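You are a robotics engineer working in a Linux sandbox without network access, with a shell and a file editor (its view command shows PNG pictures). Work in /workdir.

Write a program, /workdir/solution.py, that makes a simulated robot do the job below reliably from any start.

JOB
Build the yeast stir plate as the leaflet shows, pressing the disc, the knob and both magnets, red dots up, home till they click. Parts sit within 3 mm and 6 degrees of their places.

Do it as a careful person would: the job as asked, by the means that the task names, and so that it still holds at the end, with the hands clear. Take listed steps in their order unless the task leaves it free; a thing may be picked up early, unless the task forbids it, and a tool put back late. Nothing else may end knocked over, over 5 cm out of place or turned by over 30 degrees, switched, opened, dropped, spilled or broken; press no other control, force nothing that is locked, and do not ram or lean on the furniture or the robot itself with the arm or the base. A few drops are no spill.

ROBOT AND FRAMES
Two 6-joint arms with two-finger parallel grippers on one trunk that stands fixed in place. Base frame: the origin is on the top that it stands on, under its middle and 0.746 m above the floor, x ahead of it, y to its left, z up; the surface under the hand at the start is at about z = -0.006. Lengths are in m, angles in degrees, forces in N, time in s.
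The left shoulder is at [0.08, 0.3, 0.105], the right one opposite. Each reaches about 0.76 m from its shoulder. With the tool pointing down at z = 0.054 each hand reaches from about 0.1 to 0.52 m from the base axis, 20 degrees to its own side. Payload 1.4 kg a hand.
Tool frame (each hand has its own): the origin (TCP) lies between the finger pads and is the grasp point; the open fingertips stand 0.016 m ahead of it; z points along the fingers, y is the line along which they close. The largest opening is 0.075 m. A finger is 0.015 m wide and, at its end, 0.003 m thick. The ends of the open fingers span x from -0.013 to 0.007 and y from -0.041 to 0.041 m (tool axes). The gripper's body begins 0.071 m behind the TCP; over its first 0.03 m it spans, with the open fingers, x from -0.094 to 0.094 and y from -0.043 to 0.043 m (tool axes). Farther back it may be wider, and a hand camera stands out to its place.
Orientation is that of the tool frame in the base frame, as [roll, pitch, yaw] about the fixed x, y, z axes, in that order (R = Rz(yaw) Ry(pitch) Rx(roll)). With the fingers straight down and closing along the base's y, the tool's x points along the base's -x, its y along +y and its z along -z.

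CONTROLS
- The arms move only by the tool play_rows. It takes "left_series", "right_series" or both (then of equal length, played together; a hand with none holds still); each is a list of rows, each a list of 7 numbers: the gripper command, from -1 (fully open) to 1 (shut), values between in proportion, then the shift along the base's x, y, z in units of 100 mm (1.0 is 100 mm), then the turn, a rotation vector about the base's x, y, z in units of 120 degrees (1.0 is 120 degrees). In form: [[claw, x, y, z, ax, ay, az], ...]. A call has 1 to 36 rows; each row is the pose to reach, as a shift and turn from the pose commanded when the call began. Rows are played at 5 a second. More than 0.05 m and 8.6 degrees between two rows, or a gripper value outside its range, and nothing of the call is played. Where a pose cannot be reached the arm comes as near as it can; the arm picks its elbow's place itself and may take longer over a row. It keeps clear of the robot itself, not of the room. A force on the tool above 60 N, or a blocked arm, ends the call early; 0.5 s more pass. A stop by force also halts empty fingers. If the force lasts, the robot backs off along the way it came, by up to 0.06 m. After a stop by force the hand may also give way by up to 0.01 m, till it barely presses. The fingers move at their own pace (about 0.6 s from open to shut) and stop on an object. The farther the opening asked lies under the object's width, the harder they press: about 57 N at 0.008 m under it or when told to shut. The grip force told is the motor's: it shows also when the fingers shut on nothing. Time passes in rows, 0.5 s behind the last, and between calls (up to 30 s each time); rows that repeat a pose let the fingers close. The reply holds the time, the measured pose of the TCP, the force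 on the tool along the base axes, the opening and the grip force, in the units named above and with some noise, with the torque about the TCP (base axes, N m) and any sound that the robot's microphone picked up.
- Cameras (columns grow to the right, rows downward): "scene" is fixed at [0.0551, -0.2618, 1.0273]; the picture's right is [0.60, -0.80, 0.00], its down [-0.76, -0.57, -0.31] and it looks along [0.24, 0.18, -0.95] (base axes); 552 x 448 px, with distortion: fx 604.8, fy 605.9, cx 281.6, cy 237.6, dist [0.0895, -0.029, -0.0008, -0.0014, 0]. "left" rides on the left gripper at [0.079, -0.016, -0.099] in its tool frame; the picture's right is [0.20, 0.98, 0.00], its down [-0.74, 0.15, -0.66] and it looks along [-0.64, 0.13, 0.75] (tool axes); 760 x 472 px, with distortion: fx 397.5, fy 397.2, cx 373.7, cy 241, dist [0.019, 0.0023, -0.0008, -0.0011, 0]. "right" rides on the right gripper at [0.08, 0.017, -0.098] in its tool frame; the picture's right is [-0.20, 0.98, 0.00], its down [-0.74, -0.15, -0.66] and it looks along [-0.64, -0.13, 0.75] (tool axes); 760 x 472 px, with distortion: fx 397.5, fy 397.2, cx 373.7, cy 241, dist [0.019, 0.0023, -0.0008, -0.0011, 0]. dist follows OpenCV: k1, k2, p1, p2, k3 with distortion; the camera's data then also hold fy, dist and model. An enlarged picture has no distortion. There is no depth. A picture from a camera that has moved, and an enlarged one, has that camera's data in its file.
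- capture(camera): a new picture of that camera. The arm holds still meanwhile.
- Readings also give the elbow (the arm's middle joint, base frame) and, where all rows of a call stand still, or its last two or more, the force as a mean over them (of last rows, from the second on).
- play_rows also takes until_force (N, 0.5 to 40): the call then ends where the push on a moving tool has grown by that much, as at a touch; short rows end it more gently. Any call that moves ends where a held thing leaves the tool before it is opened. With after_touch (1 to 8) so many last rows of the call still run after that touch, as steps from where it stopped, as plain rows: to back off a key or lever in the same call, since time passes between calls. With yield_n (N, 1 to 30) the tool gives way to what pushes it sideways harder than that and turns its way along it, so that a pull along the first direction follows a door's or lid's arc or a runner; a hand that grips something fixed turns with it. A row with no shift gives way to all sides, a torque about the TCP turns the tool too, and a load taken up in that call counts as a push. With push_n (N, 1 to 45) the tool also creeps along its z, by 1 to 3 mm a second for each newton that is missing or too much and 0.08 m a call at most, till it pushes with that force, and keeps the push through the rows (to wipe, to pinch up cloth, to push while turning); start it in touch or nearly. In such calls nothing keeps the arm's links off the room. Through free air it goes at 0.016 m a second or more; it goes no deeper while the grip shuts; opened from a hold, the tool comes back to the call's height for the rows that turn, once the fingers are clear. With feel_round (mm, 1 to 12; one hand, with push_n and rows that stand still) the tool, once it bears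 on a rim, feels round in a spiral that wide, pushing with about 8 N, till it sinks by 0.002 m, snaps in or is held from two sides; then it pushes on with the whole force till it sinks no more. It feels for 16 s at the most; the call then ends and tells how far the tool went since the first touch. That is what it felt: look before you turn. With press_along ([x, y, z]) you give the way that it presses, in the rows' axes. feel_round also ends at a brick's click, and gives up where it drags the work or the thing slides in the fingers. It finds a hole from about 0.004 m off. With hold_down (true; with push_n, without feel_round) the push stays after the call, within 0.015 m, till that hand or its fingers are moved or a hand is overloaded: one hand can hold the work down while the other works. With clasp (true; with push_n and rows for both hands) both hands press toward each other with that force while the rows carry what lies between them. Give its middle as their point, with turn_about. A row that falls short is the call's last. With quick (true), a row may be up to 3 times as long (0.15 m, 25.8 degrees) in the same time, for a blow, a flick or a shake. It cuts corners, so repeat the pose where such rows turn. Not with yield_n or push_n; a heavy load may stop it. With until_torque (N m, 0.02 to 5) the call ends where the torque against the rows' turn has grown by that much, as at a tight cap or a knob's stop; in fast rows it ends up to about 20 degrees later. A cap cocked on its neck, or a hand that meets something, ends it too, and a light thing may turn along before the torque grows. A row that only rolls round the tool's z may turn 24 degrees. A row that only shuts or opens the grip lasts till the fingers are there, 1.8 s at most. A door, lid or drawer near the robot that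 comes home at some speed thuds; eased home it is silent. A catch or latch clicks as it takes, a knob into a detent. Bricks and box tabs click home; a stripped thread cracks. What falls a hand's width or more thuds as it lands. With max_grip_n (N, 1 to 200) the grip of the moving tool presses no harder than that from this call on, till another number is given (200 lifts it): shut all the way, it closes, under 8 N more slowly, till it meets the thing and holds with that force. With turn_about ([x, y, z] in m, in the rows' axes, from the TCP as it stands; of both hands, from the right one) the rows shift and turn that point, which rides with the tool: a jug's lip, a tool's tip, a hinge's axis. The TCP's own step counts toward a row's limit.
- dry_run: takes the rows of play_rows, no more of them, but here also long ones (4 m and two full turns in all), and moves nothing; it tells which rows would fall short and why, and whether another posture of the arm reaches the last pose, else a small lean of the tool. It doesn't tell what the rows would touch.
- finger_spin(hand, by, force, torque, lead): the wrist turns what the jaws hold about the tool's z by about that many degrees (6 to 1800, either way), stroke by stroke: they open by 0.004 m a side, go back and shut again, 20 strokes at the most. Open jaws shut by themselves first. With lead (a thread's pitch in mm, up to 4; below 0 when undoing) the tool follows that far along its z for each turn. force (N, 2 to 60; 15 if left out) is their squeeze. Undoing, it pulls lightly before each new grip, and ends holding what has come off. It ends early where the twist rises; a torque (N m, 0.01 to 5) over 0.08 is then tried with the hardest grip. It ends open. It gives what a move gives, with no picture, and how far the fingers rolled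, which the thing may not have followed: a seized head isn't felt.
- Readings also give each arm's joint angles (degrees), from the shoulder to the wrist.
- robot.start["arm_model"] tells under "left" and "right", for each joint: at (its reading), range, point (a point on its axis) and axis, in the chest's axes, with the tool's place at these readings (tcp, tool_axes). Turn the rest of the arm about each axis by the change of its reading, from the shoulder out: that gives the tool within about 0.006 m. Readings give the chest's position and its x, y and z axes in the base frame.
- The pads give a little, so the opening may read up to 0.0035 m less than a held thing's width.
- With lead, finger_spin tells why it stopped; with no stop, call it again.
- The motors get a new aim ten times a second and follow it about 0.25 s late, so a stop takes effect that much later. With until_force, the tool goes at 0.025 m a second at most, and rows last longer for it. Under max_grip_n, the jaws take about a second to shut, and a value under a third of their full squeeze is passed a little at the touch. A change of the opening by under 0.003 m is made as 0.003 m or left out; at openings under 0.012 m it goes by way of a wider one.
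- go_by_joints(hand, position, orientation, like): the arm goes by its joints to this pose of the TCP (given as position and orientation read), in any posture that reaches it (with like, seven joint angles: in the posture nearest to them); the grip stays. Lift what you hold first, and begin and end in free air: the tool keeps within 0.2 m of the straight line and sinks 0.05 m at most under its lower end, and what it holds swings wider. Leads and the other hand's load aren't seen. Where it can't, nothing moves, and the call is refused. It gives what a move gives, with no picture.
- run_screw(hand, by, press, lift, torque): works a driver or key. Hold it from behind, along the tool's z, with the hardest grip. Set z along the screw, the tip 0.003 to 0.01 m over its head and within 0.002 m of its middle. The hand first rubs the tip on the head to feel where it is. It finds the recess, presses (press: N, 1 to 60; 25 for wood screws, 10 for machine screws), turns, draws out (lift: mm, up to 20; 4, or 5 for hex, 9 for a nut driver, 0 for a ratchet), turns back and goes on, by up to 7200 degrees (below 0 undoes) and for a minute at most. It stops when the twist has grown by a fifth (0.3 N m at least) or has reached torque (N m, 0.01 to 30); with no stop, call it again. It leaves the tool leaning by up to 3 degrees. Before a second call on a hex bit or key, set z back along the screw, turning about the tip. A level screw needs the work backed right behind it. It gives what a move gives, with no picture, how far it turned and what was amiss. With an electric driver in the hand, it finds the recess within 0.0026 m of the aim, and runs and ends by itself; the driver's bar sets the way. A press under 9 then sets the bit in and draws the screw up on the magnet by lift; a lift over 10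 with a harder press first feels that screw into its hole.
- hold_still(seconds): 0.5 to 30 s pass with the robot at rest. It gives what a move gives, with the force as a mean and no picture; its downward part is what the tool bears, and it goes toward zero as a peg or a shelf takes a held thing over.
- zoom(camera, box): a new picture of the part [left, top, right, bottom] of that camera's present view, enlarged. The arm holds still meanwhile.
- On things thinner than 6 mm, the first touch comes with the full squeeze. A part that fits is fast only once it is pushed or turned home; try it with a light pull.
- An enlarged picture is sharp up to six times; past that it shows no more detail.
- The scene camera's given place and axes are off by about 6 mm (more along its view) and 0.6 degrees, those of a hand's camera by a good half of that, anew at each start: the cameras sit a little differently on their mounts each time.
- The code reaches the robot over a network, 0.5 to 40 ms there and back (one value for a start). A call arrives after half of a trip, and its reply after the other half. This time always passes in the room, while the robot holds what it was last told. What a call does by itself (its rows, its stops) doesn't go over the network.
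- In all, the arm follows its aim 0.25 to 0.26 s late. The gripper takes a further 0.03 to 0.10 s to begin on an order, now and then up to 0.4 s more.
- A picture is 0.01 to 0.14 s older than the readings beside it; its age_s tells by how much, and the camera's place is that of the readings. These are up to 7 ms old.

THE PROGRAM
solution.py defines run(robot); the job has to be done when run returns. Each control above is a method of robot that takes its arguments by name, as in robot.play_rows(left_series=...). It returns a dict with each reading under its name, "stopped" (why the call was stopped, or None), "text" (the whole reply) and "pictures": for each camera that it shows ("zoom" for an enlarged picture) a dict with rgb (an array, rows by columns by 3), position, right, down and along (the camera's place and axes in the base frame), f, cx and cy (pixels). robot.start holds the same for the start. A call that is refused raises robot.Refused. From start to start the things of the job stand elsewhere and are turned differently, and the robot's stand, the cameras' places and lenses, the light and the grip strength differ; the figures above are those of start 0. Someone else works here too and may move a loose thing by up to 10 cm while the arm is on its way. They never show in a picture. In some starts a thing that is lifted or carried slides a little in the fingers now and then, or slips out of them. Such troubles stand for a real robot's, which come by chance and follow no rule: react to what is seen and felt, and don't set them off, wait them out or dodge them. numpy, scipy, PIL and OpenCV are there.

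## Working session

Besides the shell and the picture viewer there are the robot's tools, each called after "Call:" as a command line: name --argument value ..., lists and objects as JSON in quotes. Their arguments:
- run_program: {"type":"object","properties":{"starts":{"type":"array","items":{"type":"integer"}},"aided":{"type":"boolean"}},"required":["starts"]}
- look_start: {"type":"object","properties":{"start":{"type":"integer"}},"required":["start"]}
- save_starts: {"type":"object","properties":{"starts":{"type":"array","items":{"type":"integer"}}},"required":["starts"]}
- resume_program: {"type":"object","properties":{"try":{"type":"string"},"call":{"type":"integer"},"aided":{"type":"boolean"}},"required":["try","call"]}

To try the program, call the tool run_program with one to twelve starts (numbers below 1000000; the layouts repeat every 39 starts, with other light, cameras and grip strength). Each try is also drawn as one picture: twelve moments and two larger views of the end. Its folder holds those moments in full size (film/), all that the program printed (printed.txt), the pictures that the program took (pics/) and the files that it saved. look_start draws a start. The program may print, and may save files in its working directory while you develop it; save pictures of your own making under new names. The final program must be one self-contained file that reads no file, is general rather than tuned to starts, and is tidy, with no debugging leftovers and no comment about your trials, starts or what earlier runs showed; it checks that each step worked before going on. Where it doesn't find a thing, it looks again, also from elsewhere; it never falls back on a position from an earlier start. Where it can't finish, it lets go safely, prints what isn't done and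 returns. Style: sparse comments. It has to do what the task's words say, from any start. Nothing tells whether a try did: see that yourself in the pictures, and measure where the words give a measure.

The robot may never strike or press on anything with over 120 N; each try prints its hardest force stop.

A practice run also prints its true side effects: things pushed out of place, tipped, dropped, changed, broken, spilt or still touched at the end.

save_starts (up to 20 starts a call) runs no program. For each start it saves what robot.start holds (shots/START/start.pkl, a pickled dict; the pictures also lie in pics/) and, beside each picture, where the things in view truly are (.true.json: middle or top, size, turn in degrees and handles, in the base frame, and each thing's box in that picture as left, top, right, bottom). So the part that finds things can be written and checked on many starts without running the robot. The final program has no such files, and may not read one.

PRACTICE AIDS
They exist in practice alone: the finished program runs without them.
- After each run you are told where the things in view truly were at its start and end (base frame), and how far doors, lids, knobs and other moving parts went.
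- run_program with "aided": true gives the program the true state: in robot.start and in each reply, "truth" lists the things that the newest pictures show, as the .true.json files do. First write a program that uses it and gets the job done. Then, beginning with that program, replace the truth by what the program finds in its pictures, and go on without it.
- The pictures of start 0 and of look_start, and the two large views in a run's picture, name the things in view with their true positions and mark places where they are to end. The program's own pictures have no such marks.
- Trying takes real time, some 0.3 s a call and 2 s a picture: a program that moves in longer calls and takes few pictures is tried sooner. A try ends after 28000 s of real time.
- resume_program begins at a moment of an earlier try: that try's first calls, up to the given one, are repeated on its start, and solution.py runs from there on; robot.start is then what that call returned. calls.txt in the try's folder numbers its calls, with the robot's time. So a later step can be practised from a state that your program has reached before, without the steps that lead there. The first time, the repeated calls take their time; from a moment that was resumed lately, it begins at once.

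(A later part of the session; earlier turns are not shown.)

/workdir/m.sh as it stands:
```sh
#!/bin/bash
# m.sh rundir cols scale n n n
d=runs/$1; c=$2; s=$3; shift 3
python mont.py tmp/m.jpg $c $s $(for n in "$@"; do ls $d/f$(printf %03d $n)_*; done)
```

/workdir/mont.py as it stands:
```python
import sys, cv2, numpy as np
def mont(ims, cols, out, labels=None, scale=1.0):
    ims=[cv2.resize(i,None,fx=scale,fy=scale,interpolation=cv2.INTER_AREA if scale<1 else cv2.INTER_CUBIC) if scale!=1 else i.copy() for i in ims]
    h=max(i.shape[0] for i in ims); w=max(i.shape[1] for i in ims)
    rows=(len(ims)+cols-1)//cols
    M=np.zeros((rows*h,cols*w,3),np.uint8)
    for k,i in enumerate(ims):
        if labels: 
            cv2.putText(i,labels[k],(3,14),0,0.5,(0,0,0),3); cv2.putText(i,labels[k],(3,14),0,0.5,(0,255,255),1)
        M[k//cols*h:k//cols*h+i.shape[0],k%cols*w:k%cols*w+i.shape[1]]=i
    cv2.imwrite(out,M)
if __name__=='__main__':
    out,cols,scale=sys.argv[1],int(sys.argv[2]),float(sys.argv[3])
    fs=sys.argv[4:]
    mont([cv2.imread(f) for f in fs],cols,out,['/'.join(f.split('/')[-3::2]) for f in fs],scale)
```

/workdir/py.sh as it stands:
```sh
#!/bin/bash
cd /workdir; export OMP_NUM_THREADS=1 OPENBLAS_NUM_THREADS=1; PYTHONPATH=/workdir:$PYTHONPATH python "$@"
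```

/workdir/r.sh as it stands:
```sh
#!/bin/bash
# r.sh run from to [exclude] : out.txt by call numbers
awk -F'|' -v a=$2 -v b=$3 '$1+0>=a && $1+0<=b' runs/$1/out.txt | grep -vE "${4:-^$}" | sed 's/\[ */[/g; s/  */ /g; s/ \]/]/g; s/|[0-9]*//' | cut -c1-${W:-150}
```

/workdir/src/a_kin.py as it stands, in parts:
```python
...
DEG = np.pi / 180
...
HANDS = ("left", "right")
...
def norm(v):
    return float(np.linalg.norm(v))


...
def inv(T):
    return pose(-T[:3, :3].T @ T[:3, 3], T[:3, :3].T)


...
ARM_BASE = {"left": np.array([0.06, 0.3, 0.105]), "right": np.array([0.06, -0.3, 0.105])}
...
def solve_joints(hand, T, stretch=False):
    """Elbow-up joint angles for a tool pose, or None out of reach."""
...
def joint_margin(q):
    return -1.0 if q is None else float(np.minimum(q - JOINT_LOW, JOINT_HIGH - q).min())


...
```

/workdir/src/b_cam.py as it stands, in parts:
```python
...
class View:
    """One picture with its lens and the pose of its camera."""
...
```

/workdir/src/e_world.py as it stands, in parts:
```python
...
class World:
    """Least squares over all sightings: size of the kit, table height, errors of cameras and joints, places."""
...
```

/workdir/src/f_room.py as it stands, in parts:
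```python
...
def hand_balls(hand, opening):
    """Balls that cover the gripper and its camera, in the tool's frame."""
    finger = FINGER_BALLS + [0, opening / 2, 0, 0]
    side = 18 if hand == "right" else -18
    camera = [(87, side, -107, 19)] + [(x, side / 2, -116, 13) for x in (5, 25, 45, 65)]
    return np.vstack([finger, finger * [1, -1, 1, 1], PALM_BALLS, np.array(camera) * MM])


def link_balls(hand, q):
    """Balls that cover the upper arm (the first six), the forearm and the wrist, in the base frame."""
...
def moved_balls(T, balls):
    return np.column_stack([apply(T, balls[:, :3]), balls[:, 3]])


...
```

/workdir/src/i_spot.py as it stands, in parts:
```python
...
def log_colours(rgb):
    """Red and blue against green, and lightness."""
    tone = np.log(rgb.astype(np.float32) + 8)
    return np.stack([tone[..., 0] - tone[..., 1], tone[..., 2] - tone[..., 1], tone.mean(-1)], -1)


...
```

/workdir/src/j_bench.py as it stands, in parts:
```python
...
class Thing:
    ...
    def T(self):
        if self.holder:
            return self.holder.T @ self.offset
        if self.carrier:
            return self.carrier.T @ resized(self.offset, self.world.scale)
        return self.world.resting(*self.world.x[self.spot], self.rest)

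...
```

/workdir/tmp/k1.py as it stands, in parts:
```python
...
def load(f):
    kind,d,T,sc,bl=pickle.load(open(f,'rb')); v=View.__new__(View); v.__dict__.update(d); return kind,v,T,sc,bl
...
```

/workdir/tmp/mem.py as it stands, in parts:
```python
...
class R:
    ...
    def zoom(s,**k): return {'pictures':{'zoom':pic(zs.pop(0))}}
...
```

View /workdir/runs/032_start17/film.png

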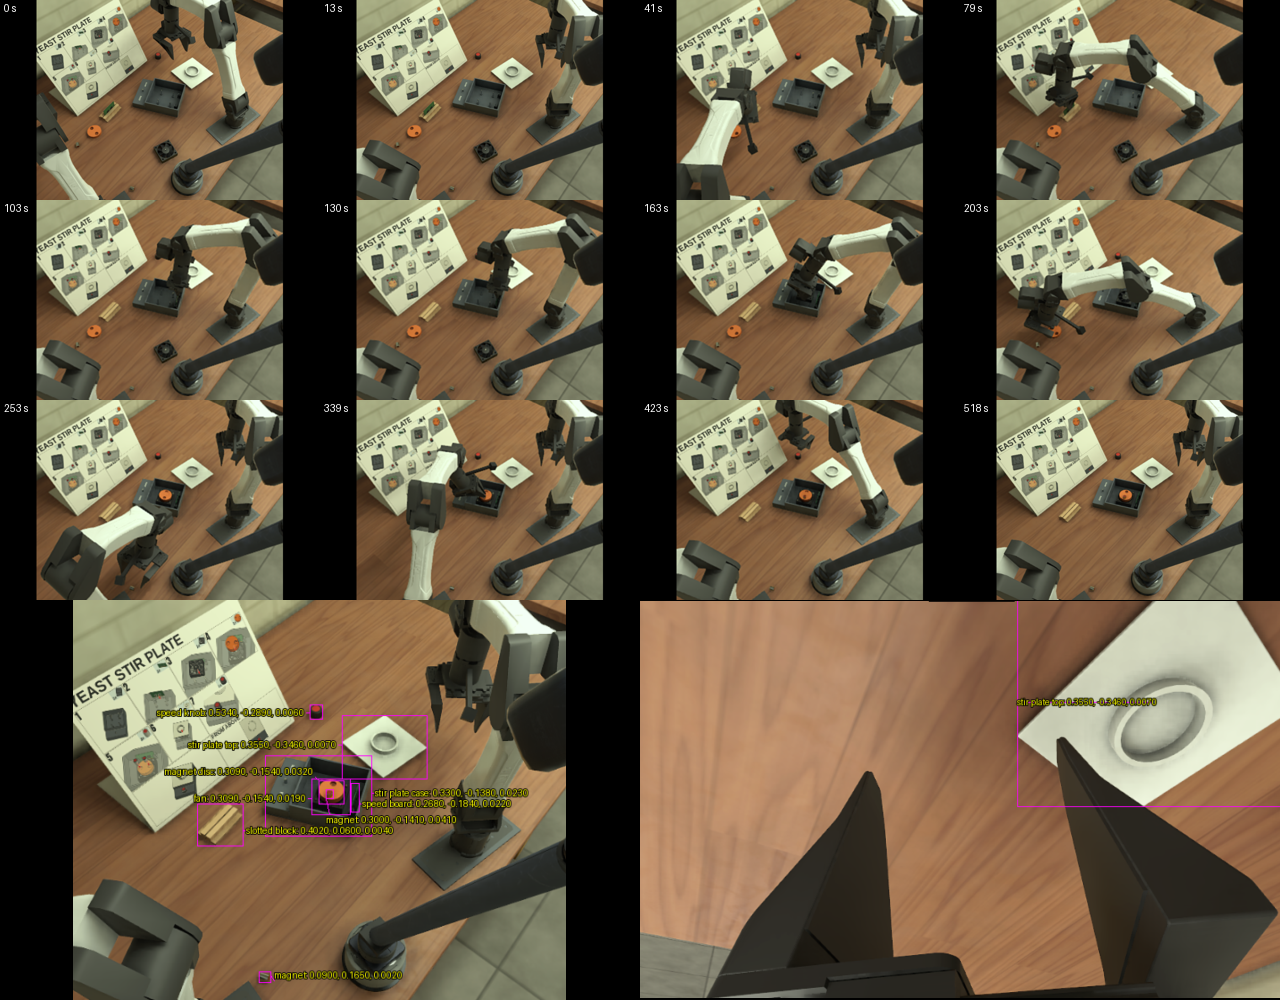

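```bash
cd /workdir && W=230 ./r.sh 032_start17 0 38 "fit f|magnet f|register" ; W=200 ./r.sh 032_start17 216 227 "TRUTH"; W=420 ./r.sh 032_start17 435 446 "fit f[0-9]+ (case|top|fan|block|disc|knob)|TRUTH|state"; grep -h stand runs/03*/out.txt | cut -d' ' -f3,4 | tr '\n' ';'
```

```text
0 leaflet [0.51 -0.01 -1.37 0.41] 0.964
0 fingers left 0.949 [2.02 -3.09 -4.93]
0 fingers right 0.951 [0.89 4.43 -0.56]
3 leaflet [0.51 -0.01 -1.37 0.42] 0.958
14 stand 0.692 118.374 [-4.55 13.86 3.42] [0.61 0.68 1.2]
15 leaflet [0.51 -0.04 -1.38 0.42] 0.956
15 state s=1.072 z=-3.0 case(2,-0,-0) top(1,0,-0) fan(1,1,0) block(2,0,0) board(2,0,-180) disc(3,1,-0) knob(2,-1,0) magnet(1,2,176) magnet(214,-646,76)
16 leaflet [0.51 -0.03 -1.39 0.42] 0.956
18 state s=1.073 z=-3.7 case(2,-0,-0) top(2,-0,-0) fan(2,1,0) block(3,0,0) board(3,0,-180) disc(3,1,-0) knob(3,-1,-0) magnet(1,2,176) magnet(214,-646,76)
20 state s=1.063 z=0.9 case(-2,3,-0) top(-2,5,-0) fan(-1,3,0) block(-2,2,0) board(-2,2,-180) disc(-1,2,-0) knob(-3,3,0) magnet(-1,2,176) magnet(211,-640,76)
22 state s=1.067 z=-1.0 case(-0,2,-0) top(-1,3,-0) fan(-0,2,0) block(-1,2,0) board(-1,2,-180) disc(-0,2,-0) knob(-1,2,-0) magnet(-1,2,176) magnet(213,-642,76)
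24 state s=1.066 z=-0.5 case(-1,2,-0) top(-1,4,-0) fan(-1,2,0) block(-1,2,0) board(-1,2,-180) disc(-1,2,0) knob(-1,3,-0) magnet(-1,2,176) magnet(213,-642,76)
26 fingers left 0.761 [0.15 -0.34 -0.72]
29 state s=1.065 z=-2.1 case(-2,1,-0) top(-2,3,-0) fan(-1,2,0) block(-2,1,0) board(-2,1,-180) disc(-1,1,0) knob(-2,2,0) magnet(-1,1,176) magnet(211,-643,76)
31 state s=1.065 z=-2.1 case(-2,1,-0) top(-3,3,-0) fan(-8,15,0) block(-2,1,0) board(-2,1,-180) disc(-1,1,-0) knob(-3,1,-0) magnet(-2,1,176) magnet(210,-643,76)
34 state s=1.064 z=-2.2 case(-2,1,-0) top(-3,2,-0) fan(-8,15,0) block(-2,0,0) board(-2,0,-180) disc(-2,0,-0) knob(-3,1,-0) magnet(-9,15,-174) magnet(210,-643,76)
36 state s=1.068 z=-2.0 case(-8,-4,-1) top(-12,-3,-1) fan(-10,5,-1) block(-6,-5,-1) board(-6,-5,179) disc(-3,-4,-1) knob(-11,-7,0) magnet(-9,8,-175) magnet(199,-648,75)
38 fingers right 0.774 [-0.41 -0.22 1.48]
38 FIT board right 2.241 24.0
221 fit f060 case 0.68 n538 1.0
222 SEATED disc [0.28 -0.02 -0.42] [0.21 -0.23 0.23] True
222 fit f061 disc 0.98 n175 0.944
225 magnet f062 [0.08 0.17] k 12 0.78 rival 0.72 lying 0.78 up 0.20
225 fit f063 magnet 0.83 n69 [0.04 0.33 3.35] [0.04 -0.07 1.85]
225 fit f064 magnet 0.84 n73 [-0.15 0.44 2.16] [-0.04 0.05 1.44]
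227 magnet f065 [0.08 0.17] k 12 0.81 rival 0.80 lying 0.81 up 0.29
227 fit f066 magnet 0.82 n61 [1.81 -0.98 -1.8] [0.03 -0.06 2.57]
227 fit f067 magnet 0.86 n112 [0.58 -0.23 -1.3] [-0.19 0.35 2.33]
227 fit f068 magnet 0.82 n61 [0.38 -0.13 -0.71] [-0.02 0.03 0.29]
227 SETBACK no red dot is to be seen
435 register scene
435 magnet f158 [0.08 0.17] k 12 0.93 rival 0.92 lying 0.93 up 0.28
437 magnet f159 [0.08 0.17] k 14 0.92 rival 0.87 lying 0.92 up 0.31
437 fit f160 magnet 0.55 n64 [-2.22 0.1 -2.15] [-0.31 0.35 0.61]
437 fit f161 magnet 0.70 n54 [2.44 -1.6 0.15] [-0.12 0.15 -15.85]
440 magnet f162 [0.08 0.17] k 30 0.81 rival 0.79 lying 0.81 up 0.32
440 fit f163 magnet 0.87 n116 [-0.27 0.06 0.44] [-0.32 0.46 1.74]
440 fit f164 magnet 0.82 n62 [0.88 -0.65 0.07] [0.02 -0.04 2.01]
440 transfer magnet 22 25 0.413
440 CARRY magnet left 0.748 [0.21 0.21 0.]
441 TEXT ["left hand out of reach, approached as far as the arm can: row 23 (row 23: the arm would meet the robot's body; short by 0.008 m and 7.0 degrees)"]
442 magnet f165 [0.09 0.16] k 30 0.66 rival 0.47 lying 0.66 up 0.28
442 fit f166 magnet 0.37 n28 [-0.62 0.92 0.3] [0.01 -0.01 11.11]
442 fit f167 magnet 0.31 n41 [0.91 -0.95 0.46] [-0.04 0.07 6.24]
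442 fit f168 magnet 0.30 n22 [0.5 0.27 -0.19] [0.08 0.03 0.]
442 pick magnet [0.65 -6.35 -0.14] [0. -0. -1.8]
445 magnet f169 [0.09 0.16] k 30 0.74 rival 0.47 lying 0.74 up 0.31
445 fit f170 magnet 0.80 n61 [-1.5 0.67 1.76] [0.13 -0.24 1.74]
445 fit f171 magnet 0.41 n24 [-1.19 0.55 -1.53] [0.12 0.07 0.]
445 pick magnet [-1.55 -1.87 1.39] [-0. -0. -0.07]
446 TEXT ["left hand out of reach, approached as far as the arm can: row 3 (row 3: the arm would meet the robot's body; short by 0.006 m and 1.0 degrees)"]
0.786 123.34;0.69 135.948;0.762 158.458;0.712 187.951;0.572 102.972;0.724 147.066;0.79 160.362;0.708 77.914;0.724 152.671;0.749 114.6;0.648 119.322;0.65 156.563;0.816 158.265;0.789 157.784;0.696 151.025;0.778 153.347;0.692 118.374;0.662 121.069;0.73 192.606;0.81 163.652;0.828 163.931;0.755 152.576;0.671 112.135;0.813 60.957;0.645 148.91;0.833 24.991;0.678 74.574;0.688 117.702;0.806 76.535;
```

```bash
cd /workdir && W=130 ./r.sh 032_start17 28 36 "state|register"; grep -c "would meet" runs/0[23]*/out.txt | grep -v ":0"; cat > tmp/q1.py <<'E'
from dev import *
import json
st=pickle.load(open('shots/17/start.pkl','rb')); w=World(st)
fs=sorted(glob.glob('runs/032_start17/pics/*zoom.json'))
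for f in fs[-21:-17]:
    p=json.load(open(f)); p['rgb']=np.zeros((4,4,3)); T=View(p).T@inv(w.given_mount['left'])
    if T[2,3]>0.5: continue
    q=solve_joints('left',T); B=np.vstack([link_balls('left',q),moved_balls(T,hand_balls('left',0.03))])
    d=np.linalg.norm(B[:,:2],axis=1)-B[:,3]; k=d.argmin()
    d2=np.linalg.norm(B[14:,:2]-ARM_BASE['left'][:2],axis=1)-B[14:,3]
    print(f[-14:],T[:3,3]*1000,q/DEG,'pole',k-len(B),B[k]*1000,d[k]*1000,'own',d2.min()*1000, d2.argmin()-len(d2))
print(ARM_BASE)
E
./py.sh tmp/q1.py; ./m.sh 032_start17 5 0.7 62 64 65 67 68
```

```text
29 fit f018 case 0.76 n419 1.0
29 fit f019 block 0.66 n142 1.0
29 fit f020 knob 0.87 n122 1.0
31 fit f021 fan 0.35 n92 0.47
31 fit f022 disc 0.48 n66 1.0
31 fit f023 fan 0.85 n222 0.591
34 fit f024 fan 0.84 n248 0.938
34 magnet f025 [0.09 0.17] k 13 0.97 rival 0.89 lying 0.97 up 0.31
36 fit f026 case 0.80 n379 1.0
36 fit f027 fan 0.80 n156 0.885
36 fit f028 block 0.69 n211 0.993
36 fit f029 disc 0.86 n84 0.982
36 fit f030 knob 0.91 n83 1.0
runs/026_start13/out.txt:2
runs/026_start2/out.txt:1
runs/026_start6/out.txt:14
runs/027_start0/out.txt:1
runs/032_start17/out.txt:4
/481_zoom.json [ 80.93 163.99  85.98] [-69.49 -23.87  42.08  71.05  -0.35 -41.34] pole -241 [135.53  98.08 253.52  40.  ] 127.29873125592997 own 98.39296275778135 -131
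/483_zoom.json [ 90.35 160.89  76.9 ] [-90.08 -24.03  44.19  67.78  -0.4   41.88] pole -241 [ 59.72  84.22 245.87  40.  ] 63.239460898646875 own 75.67389803147344 -5
/486_zoom.json [ 89.49 152.97  31.88] [-93.03 -20.26  52.62  56.97  -0.39  55.07] pole -241 [ 48.46  81.79 198.79  40.  ] 55.06452684418154 own 104.2450000682336 -10
{'left': array([0.06, 0.3 , 0.1 ]), 'right': array([ 0.06, -0.3 ,  0.1 ])}
```

View /workdir/tmp/m.jpg

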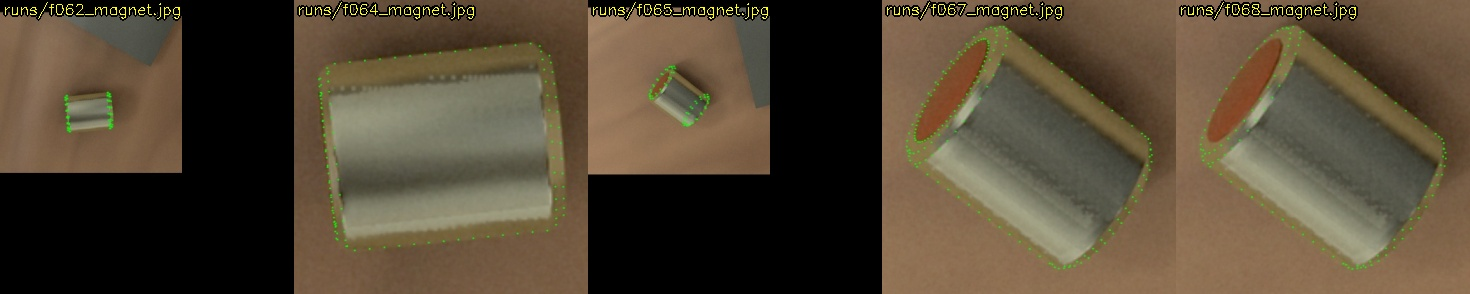

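```bash
cd /workdir && cat > tmp/q1.py <<'E'
from dev import *
import json
fs=sorted(glob.glob('runs/032_start17/pics/*.png'))[3:]
calls=[l.split() for l in open('runs/032_start17/calls.txt')]
pc=[int(c[0]) for c in calls if c[-1] in('zoom','capture')]
f=fs[pc.index(227)]; print(f,len(pc),len(fs))
im=cv2.imread(f)[...,::-1]; c=log_colours(cv2.GaussianBlur(im,(0,0),3)); r=c[...,0]+0.4*c[...,1]
v,u=np.unravel_index(r[100:380,200:560].argmax(),(280,360)); print(im[v+100,u+200],c[v+100,u+200],np.median(c.reshape(-1,3),axis=0))
L=[x for x in sorted(glob.glob('runs/032_start17/pics/*left.png'))][:5]
mont('tmp/m.jpg',3,0.55,L+[f]) if 0 else os.system('python mont.py tmp/m.jpg 3 0.55 '+' '.join(L+[f]))
E
./py.sh tmp/q1.py
```

```text
runs/032_start17/pics/257_zoom.png 160 160
[89 32 13] [ 0.81 -0.65  3.84] [ 0.33 -0.37  4.31]
```

View /workdir/tmp/m.jpg

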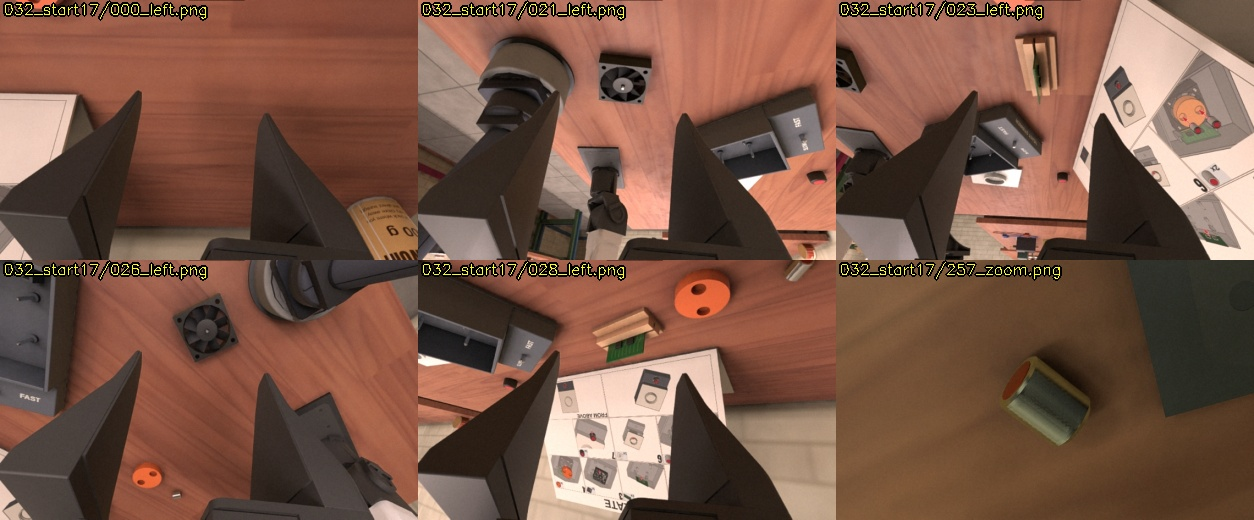

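```bash
cd /workdir && cat > tmp/q1.py <<'E'
from dev import *
import json
st=pickle.load(open('shots/17/start.pkl','rb')); w=World(st)
fs=sorted(glob.glob('runs/032_start17/pics/*.png'))
for f in fs:
    n=int(f.split('/')[-1][:3])
    if not(19<n<48 or 250<n<290): continue
    p=json.load(open(f[:-3]+'json')); p['rgb']=im=cv2.imread(f)[...,::-1]; V=View(p)
    if V.T[2,3]>0.6: continue
    m={h:joint_margin(solve_joints(h,V.T@inv(w.given_mount[h]))) for h in HANDS}
    c=log_colours(im).reshape(-1,3); wm=c[:,0]-c[:,1]
    print(f[-13:],V.T[:3,3],int(p['f']),[h for h in HANDS if m[h]>0],'mean',np.log(im.reshape(-1,3).mean(0)[[0,2]]/im[...,1].mean()),'wood',np.median(c[wm>np.percentile(wm,70)],axis=0))
E
./py.sh tmp/q1.py
```

```text
/021_left.png [0.15 0.2  0.24] 397 ['left'] mean [ 0.35 -0.17] wood [ 0.46 -0.22  4.9 ]
/023_left.png [0.38 0.26 0.24] 397 ['left'] mean [ 0.28 -0.14] wood [ 0.43 -0.19  4.81]
/026_left.png [ 0.11 -0.06  0.31] 397 ['left'] mean [ 0.41 -0.18] wood [ 0.52 -0.25  4.61]
/028_left.png [0.17 0.16 0.18] 397 ['left'] mean [ 0.3  -0.17] wood [ 0.51 -0.25  4.62]
/031_zoom.png [0.17 0.16 0.18] 936 ['left'] mean [ 0.05 -0.27] wood [ 0.2  -0.39  3.5 ]
035_right.png [ 0.17 -0.25  0.25] 397 ['right'] mean [ 0.16 -0.22] wood [ 0.37 -0.35  4.53]
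037_right.png [0.09 0.05 0.31] 397 ['right'] mean [ 0.25 -0.27] wood [ 0.37 -0.33  4.43]
041_right.png [ 0.22 -0.06  0.28] 397 ['right'] mean [ 0.22 -0.26] wood [ 0.37 -0.34  4.56]
044_right.png [ 0.18 -0.33  0.19] 397 ['right'] mean [ 0.13 -0.22] wood [ 0.36 -0.34  4.58]
/046_zoom.png [ 0.18 -0.33  0.19] 933 ['right'] mean [ 0.09 -0.29] wood [ 0.32 -0.4   4.25]
/251_zoom.png [ 0.21 -0.08  0.15] 1048 ['left', 'right'] mean [ 0.29 -0.41] wood [ 0.55 -0.66  4.61]
/255_zoom.png [0.06 0.2  0.2 ] 1559 ['left'] mean [ 0.34 -0.43] wood [ 0.37 -0.43  4.04]
/257_zoom.png [0.   0.19 0.19] 1638 ['left'] mean [ 0.32 -0.41] wood [ 0.35 -0.41  4.22]
/272_zoom.png [0.18 0.21 0.12] 1989 ['left'] mean [ 0.36 -0.48] wood [ 0.35 -0.45  4.25]
/274_zoom.png [0.21 0.26 0.08] 1755 ['left'] mean [ 0.36 -0.47] wood [ 0.35 -0.44  4.24]
/277_zoom.png [0.21 0.26 0.05] 1989 ['left'] mean [ 0.35 -0.46] wood [ 0.34 -0.43  4.19]
/282_zoom.png [0.21 0.26 0.03] 1988 ['left'] mean [ 0.29 -0.42] wood [ 0.32 -0.42  4.29]
/287_zoom.png [0.22 0.22 0.18] 1988 ['left'] mean [ 0.34 -0.41] wood [ 0.35 -0.42  4.22]
```

```bash
cd /workdir && cat > tmp/q1.py <<'E'
from dev import *
import json,collections
st=pickle.load(open('shots/17/start.pkl','rb')); w=World(st)
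for d in sorted(glob.glob('runs/032_*')):
    o=collections.defaultdict(list)
    for f in sorted(glob.glob(d+'/pics/*.png')):
        p=json.load(open(f[:-3]+'json')); p['rgb']=im=cv2.imread(f)[::4,::4,::-1]; V=View(p)
        hs=[h for h in HANDS if joint_margin(solve_joints(h,V.T@inv(w.given_mount[h])))>0] if V.T[2,3]<0.6 else ['scene']
        if len(hs)!=1: continue
        c=log_colours(im).reshape(-1,3); wm=c[:,0]-c[:,1]
        o[hs[0][0]+'z'*('zoom' in f)].append(np.median(c[(wm>np.percentile(wm,65))&(wm<np.percentile(wm,85))],axis=0))
    print(d[-7:],*['%s%s'%(k,np.median(o[k],axis=0)) for k in ('sz','lz','rz','s','l','r') if o[k]])
E
./py.sh tmp/q1.py | sed 's/0\././g; s/  */ /g; s/\[ /[/g'
```

```text
start10 sz[.18 -.72 4.55] lz[.14 -.66 4.46] rz[.17 -.67 4.46] s[.17 -.71 4.45] l[.22 -.69 4.51] r[.24 -.78 4.51]
start12 sz[.32 -.44 4.58] lz[.35 -.43 4.2 ] rz[.33 -.41 4.46] s[.32 -.43 4.71] l[.36 -.56 4.52] r[.32 -.49 4.73]
start13 sz[.39 -.42 4.67] lz[.36 -.41 4.35] rz[.34 -.36 4.54] s[.39 -.42 4.52] l[.3 -.3 4.66] r[.28 -.49 4.61]
start14 sz[.18 -.55 4.67] lz[.19 -.48 4.66] rz[.19 -.55 4.52] s[.18 -.54 4.64] l[.21 -.7 4.58] r[.22 -.65 4.59]
start15 sz[.28 -.4 4.33] lz[.28 -.36 4.27] rz[.29 -.4 4.47] s[.28 -.4 4.44] l[.27 -.47 4.61] r[.27 -.44 4.68]
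start16 sz[.21 -.38 4.31] lz[.23 -.34 4.5 ] rz[.22 -.35 4.2 ] s[.21 -.38 4.43] l[.26 -.36 4.43] r[.26 -.43 4.58]
start17 sz[.29 -.37 4.52] lz[.34 -.4 4.36] rz[.33 -.4 4.23] s[.27 -.37 4.63] l[.51 -.24 4.65] r[.35 -.34 4.6 ]
start19 sz[.22 -.48 4.57] lz[.22 -.43 4.54] rz[.19 -.42 4.35] s[.22 -.48 4.63] l[.19 -.41 4.74] r[.21 -.6 4.55]
_start8 lz[.37 -.28 4.5 ] rz[.35 -.26 4.62] l[.33 -.31 4.72] r[.2 -.43 4.85]
```

```bash
cd /workdir && ./m.sh 032_start17 5 0.65 18 19 20 21 22 23 24 26 27 28; grep "state" runs/032_start17/out.txt | cut -c1-110 | sed -n '9,12p'; for d in runs/032_*; do echo $d $(grep state $d/out.txt | tail -1 | cut -c1-60); done
```

```text
36|68   state s=1.068 z=-2.0 case(-8,-4,-1) top(-12,-3,-1) fan(-10,5,-1) block(-6,-5,-1) board(-6,-5,179) disc
239|262   state s=1.072 z=0.1 case(-11,-6,-2) top(-16,-6,-2) fan(-12,-7,-2) block(-7,-7,-2) board(-13,-4,178) 
340|369   state s=1.074 z=-1.1 case(-12,-8,-2) top(-19,-8,-2) fan(-13,-7,-2) block(-7,-9,-2) board(-14,-5,178)
352|376   state s=1.074 z=-1.1 case(-12,-8,-2) top(-19,-8,-2) fan(-13,-7,-2) block(-6,-9,-2) board(-14,-5,178)
runs/032_start10 661|738 state s=1.013 z=-1.9 case(2,-2,-0) top(2,-2,-0) fa
runs/032_start12 628|672 state s=1.027 z=-9.9 case(4,-1,1) top(4,-1,1) fan(
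runs/032_start13 570|630 state s=0.945 z=-1.2 case(-7,-6,-0) top(-7,-6,-0)
runs/032_start14 658|745 state s=0.977 z=-4.2 case(4,7,2) top(4,8,2) fan(3,
runs/032_start15 467|522 state s=1.014 z=-0.7 case(-4,-1,0) top(-4,-2,0) fa
runs/032_start16 289|335 state s=1.034 z=-10.6 case(1,5,1) top(5,6,1) fan:-
runs/032_start17 469|511 state s=1.073 z=-2.2 case(-13,-8,-2) top(-19,-8,-2
runs/032_start19 443|493 state s=0.954 z=-5.6 case(13,4,1) top(13,4,-0) fan
runs/032_start8 627|681 state s=1.035 z=-4.5 case(-3,0,-0) top(-4,1,-0) fa
```

View /workdir/tmp/m.jpg

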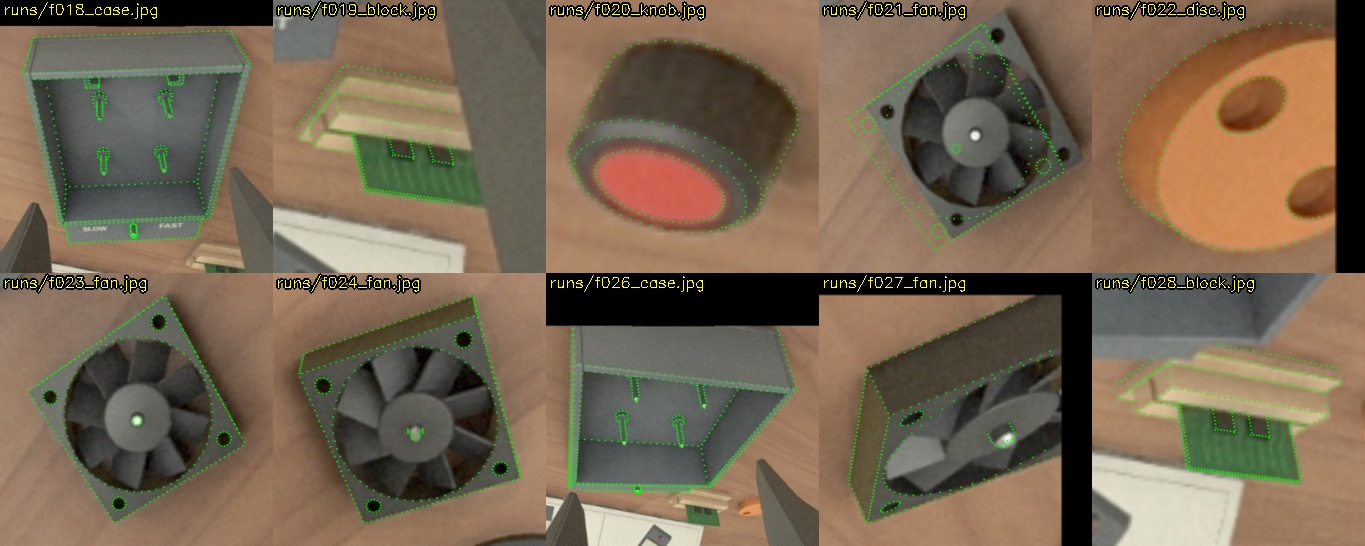

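```bash
cd /workdir && W=140 ./r.sh 032_start14 255 282 "low|TRUTH|state"; echo; W=160 ./r.sh 032_start10 106 181 "low|TRUTH|state|register|magnet|fit f[0-9]+ (top|block|disc|knob|case)"; ./m.sh 032_start14 6 0.55 $(./r.sh 032_start14 256 267 | grep -E "fit f" | sed -E 's/.* f0*([0-9]+) .*/\1/' | head -12)
```

```text
255 magnet f079 [0.47 -0.11] k 11 0.92 rival 0.60 lying 0.92 up 0.46
255 fit f080 magnet 0.81 n65 [2.77 1.45 -0.64] [-0.08 0.27 -5.19]
255 fit f081 magnet 0.47 n38 [-0.3 -0.02 -0.16] [0.08 -0.14 -0.]
255 transfer magnet 14 25 0.815
255 CARRY magnet right 1.63 [0.43 -0.13 0.]
257 magnet f082 [0.47 -0.11] k 11 0.97 rival 0.51 lying 0.97 up 0.61
257 fit f083 magnet 0.81 n65 [2.53 1.29 -0.13] [-0.09 0.34 -5.25]
257 pick magnet [0.62 0.96 -0.49] [0. 0. -0.16]
260 magnet f084 [0.47 -0.11] k 3 0.81 rival 0.45 lying 0.81 up 0.61
260 fit f085 magnet 0.41 n29 [3.31 0.77 -1.42] [0.09 0.04 -9.57]
260 fit f086 magnet 0.40 n54 [3.25 0.63 -3.28] [-0.13 -0.01 0.]
260 pick magnet [2.18 5.18 -0.32] [-0. 0. -74.93]
260 REPLAN 
262 magnet f087 [0.47 -0.11] k 10 0.92 rival 0.74 lying 0.92 up 0.33
262 fit f088 magnet 0.77 n60 [2.05 2.88 -2.5] [-0.06 0.29 5.03]
262 fit f089 magnet 0.62 n83 [0.12 0.91 -0.2] [-0.16 0.51 6.84]
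262 transfer magnet 14 25 0.815
262 CARRY magnet right 1.595 [0.44 -0.12 0.]
264 magnet f090 [0.48 -0.11] k 11 0.97 rival 0.51 lying 0.97 up 0.61
264 fit f091 magnet 0.79 n64 [2.52 1.27 -0.04] [-0.11 0.33 -5.04]
264 pick magnet [-1.22 -0.28 0.02] [0. 0. -0.09]
267 magnet f092 [0.48 -0.11] k 3 0.81 rival 0.48 lying 0.81 up 0.63
267 fit f093 magnet 0.41 n29 [4.11 0.8 -1.39] [-0.01 -0.01 -11.28]
267 fit f094 magnet 0.38 n51 [1.85 0.56 -2.44] [-0.02 0.11 -0.]
267 pick magnet [0.58 4.46 0.08] [0. 0. -75.05]
267 REPLAN 
269 magnet f095 [0.47 -0.11] k 9 0.91 rival 0.78 lying 0.91 up 0.33
269 fit f096 magnet 0.78 n61 [1.57 1.33 -2.44] [-0.04 0.27 15.15]
269 fit f097 magnet 0.64 n86 [-0.66 1.72 0.02] [-0.21 0.67 16.81]
269 transfer magnet 14 25 0.8
269 CARRY magnet right 1.606 [0.44 -0.13 0.]
271 magnet f098 [0.48 -0.11] k 11 0.96 rival 0.50 lying 0.96 up 0.61
271 fit f099 magnet 0.81 n65 [2.61 1.28 -0.03] [-0.1 0.29 -5.21]
271 fit f100 magnet 0.50 n39 [1.71 0.38 -1.16] [-0.18 -0.12 -0.]
271 pick magnet [-1.51 0.13 0.01] [0. -0. -0.35]
274 magnet f101 [0.48 -0.11] k 3 0.80 rival 0.46 lying 0.80 up 0.62
274 fit f102 magnet 0.41 n29 [3.95 0.78 -1.83] [0.06 0.03 -9.4]
274 fit f103 magnet 0.42 n57 [3.76 0.74 -3.62] [-0.19 -0.1 -0.]
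274 pick magnet [0.16 4.56 0.06] [-0. -0. -75.15]
274 REPLAN 
276 magnet f104 [0.47 -0.11] k 10 0.92 rival 0.74 lying 0.92 up 0.33
276 fit f105 magnet 0.78 n60 [1.91 2.49 -2.27] [-0.05 0.28 5.29]
276 fit f106 magnet 0.64 n85 [-0.34 -0.07 0.53] [-0.1 0.28 7.49]
276 transfer magnet 14 25 0.874
276 CARRY magnet right 1.418 [0.3 0.02 0.]
278 magnet f107 [0.48 -0.11] k 10 0.99 rival 0.86 lying 0.99 up 0.30
278 fit f108 magnet 0.82 n55 [0.27 0.65 -2.82] [0. 0.02 4.7]
278 fit f109 magnet 0.85 n98 [-0.21 0.45 -0.29] [-0.05 0.27 4.9]
278 pick magnet [-0.83 -0.23 -2.57] [-0. 0. -0.62]
281 magnet f110 [0.48 -0.11] k 10 0.99 rival 0.86 lying 0.99 up 0.30
281 fit f111 magnet 0.81 n55 [0.19 -0.41 -0.74] [-0.08 0.29 5.3]
281 fit f112 magnet 0.88 n103 [-0.2 0.31 0.07] [-0.11 0.4 5.18]
281 fit f113 magnet 0.80 n54 [0.11 0.56 -0.82] [-0.12 0.34 -0.02]
281 pick magnet [-1.49 -0.32 -0.62] [-0. -0. -0.16]

106 SEATED board [-0.04 -0.14 -1.13] [0.39 -0.02 0.03] False
106 fit f050 board 0.94 n125 0.846
106 transfer fan 2 25 0.223
106 CARRY fan left 4.087 [0.34 0.15 -0.]
109 fit f051 fan 0.96 n222 1.0
109 pick fan [0.97 -0.57 0.9] [0. -0. -0.68]
112 fit f052 fan 0.95 n217 1.0
112 pick fan [-0.1 -0.81 1.] [0. -0. -0.71]
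124 width 59.7 60.962 [-0.19 0.54 -1.49]
125 held f053 fan 0.93 n177 [0.41 -0.22 0.65] [0.07 0.13 0.28]
129 held f054 fan 0.93 n177 [0.04 0. 0.38] [0.02 0.16 -0.04]
130 SETBACK the hand does not get to its place
142 transfer fan 1 25 0.145
142 CARRY fan left 0.714 [0.26 0.23 -0.]
144 held f060 fan 0.97 n184 [0.22 0.05 -1.92] [-0.15 -4.28 -0.08]
146 SETBACK the hand does not get to its place
158 transfer fan 1 25 0.138
158 CARRY fan left 0.657 [0.25 0.24 -0.]
160 held f066 fan 0.96 n182 [-0.07 0.03 -0.22] [-0.03 -0.18 -0.02]
177 fit f067 fan 0.97 n221 0.999
177 FIT fan left 2.329 24.0
179 fit f068 fan 0.98 n231 0.962
179 pick fan [2.88 0.28 -1.17] [-0. -0. 0.47]
181 SETBACK the hand does not get to its place
```

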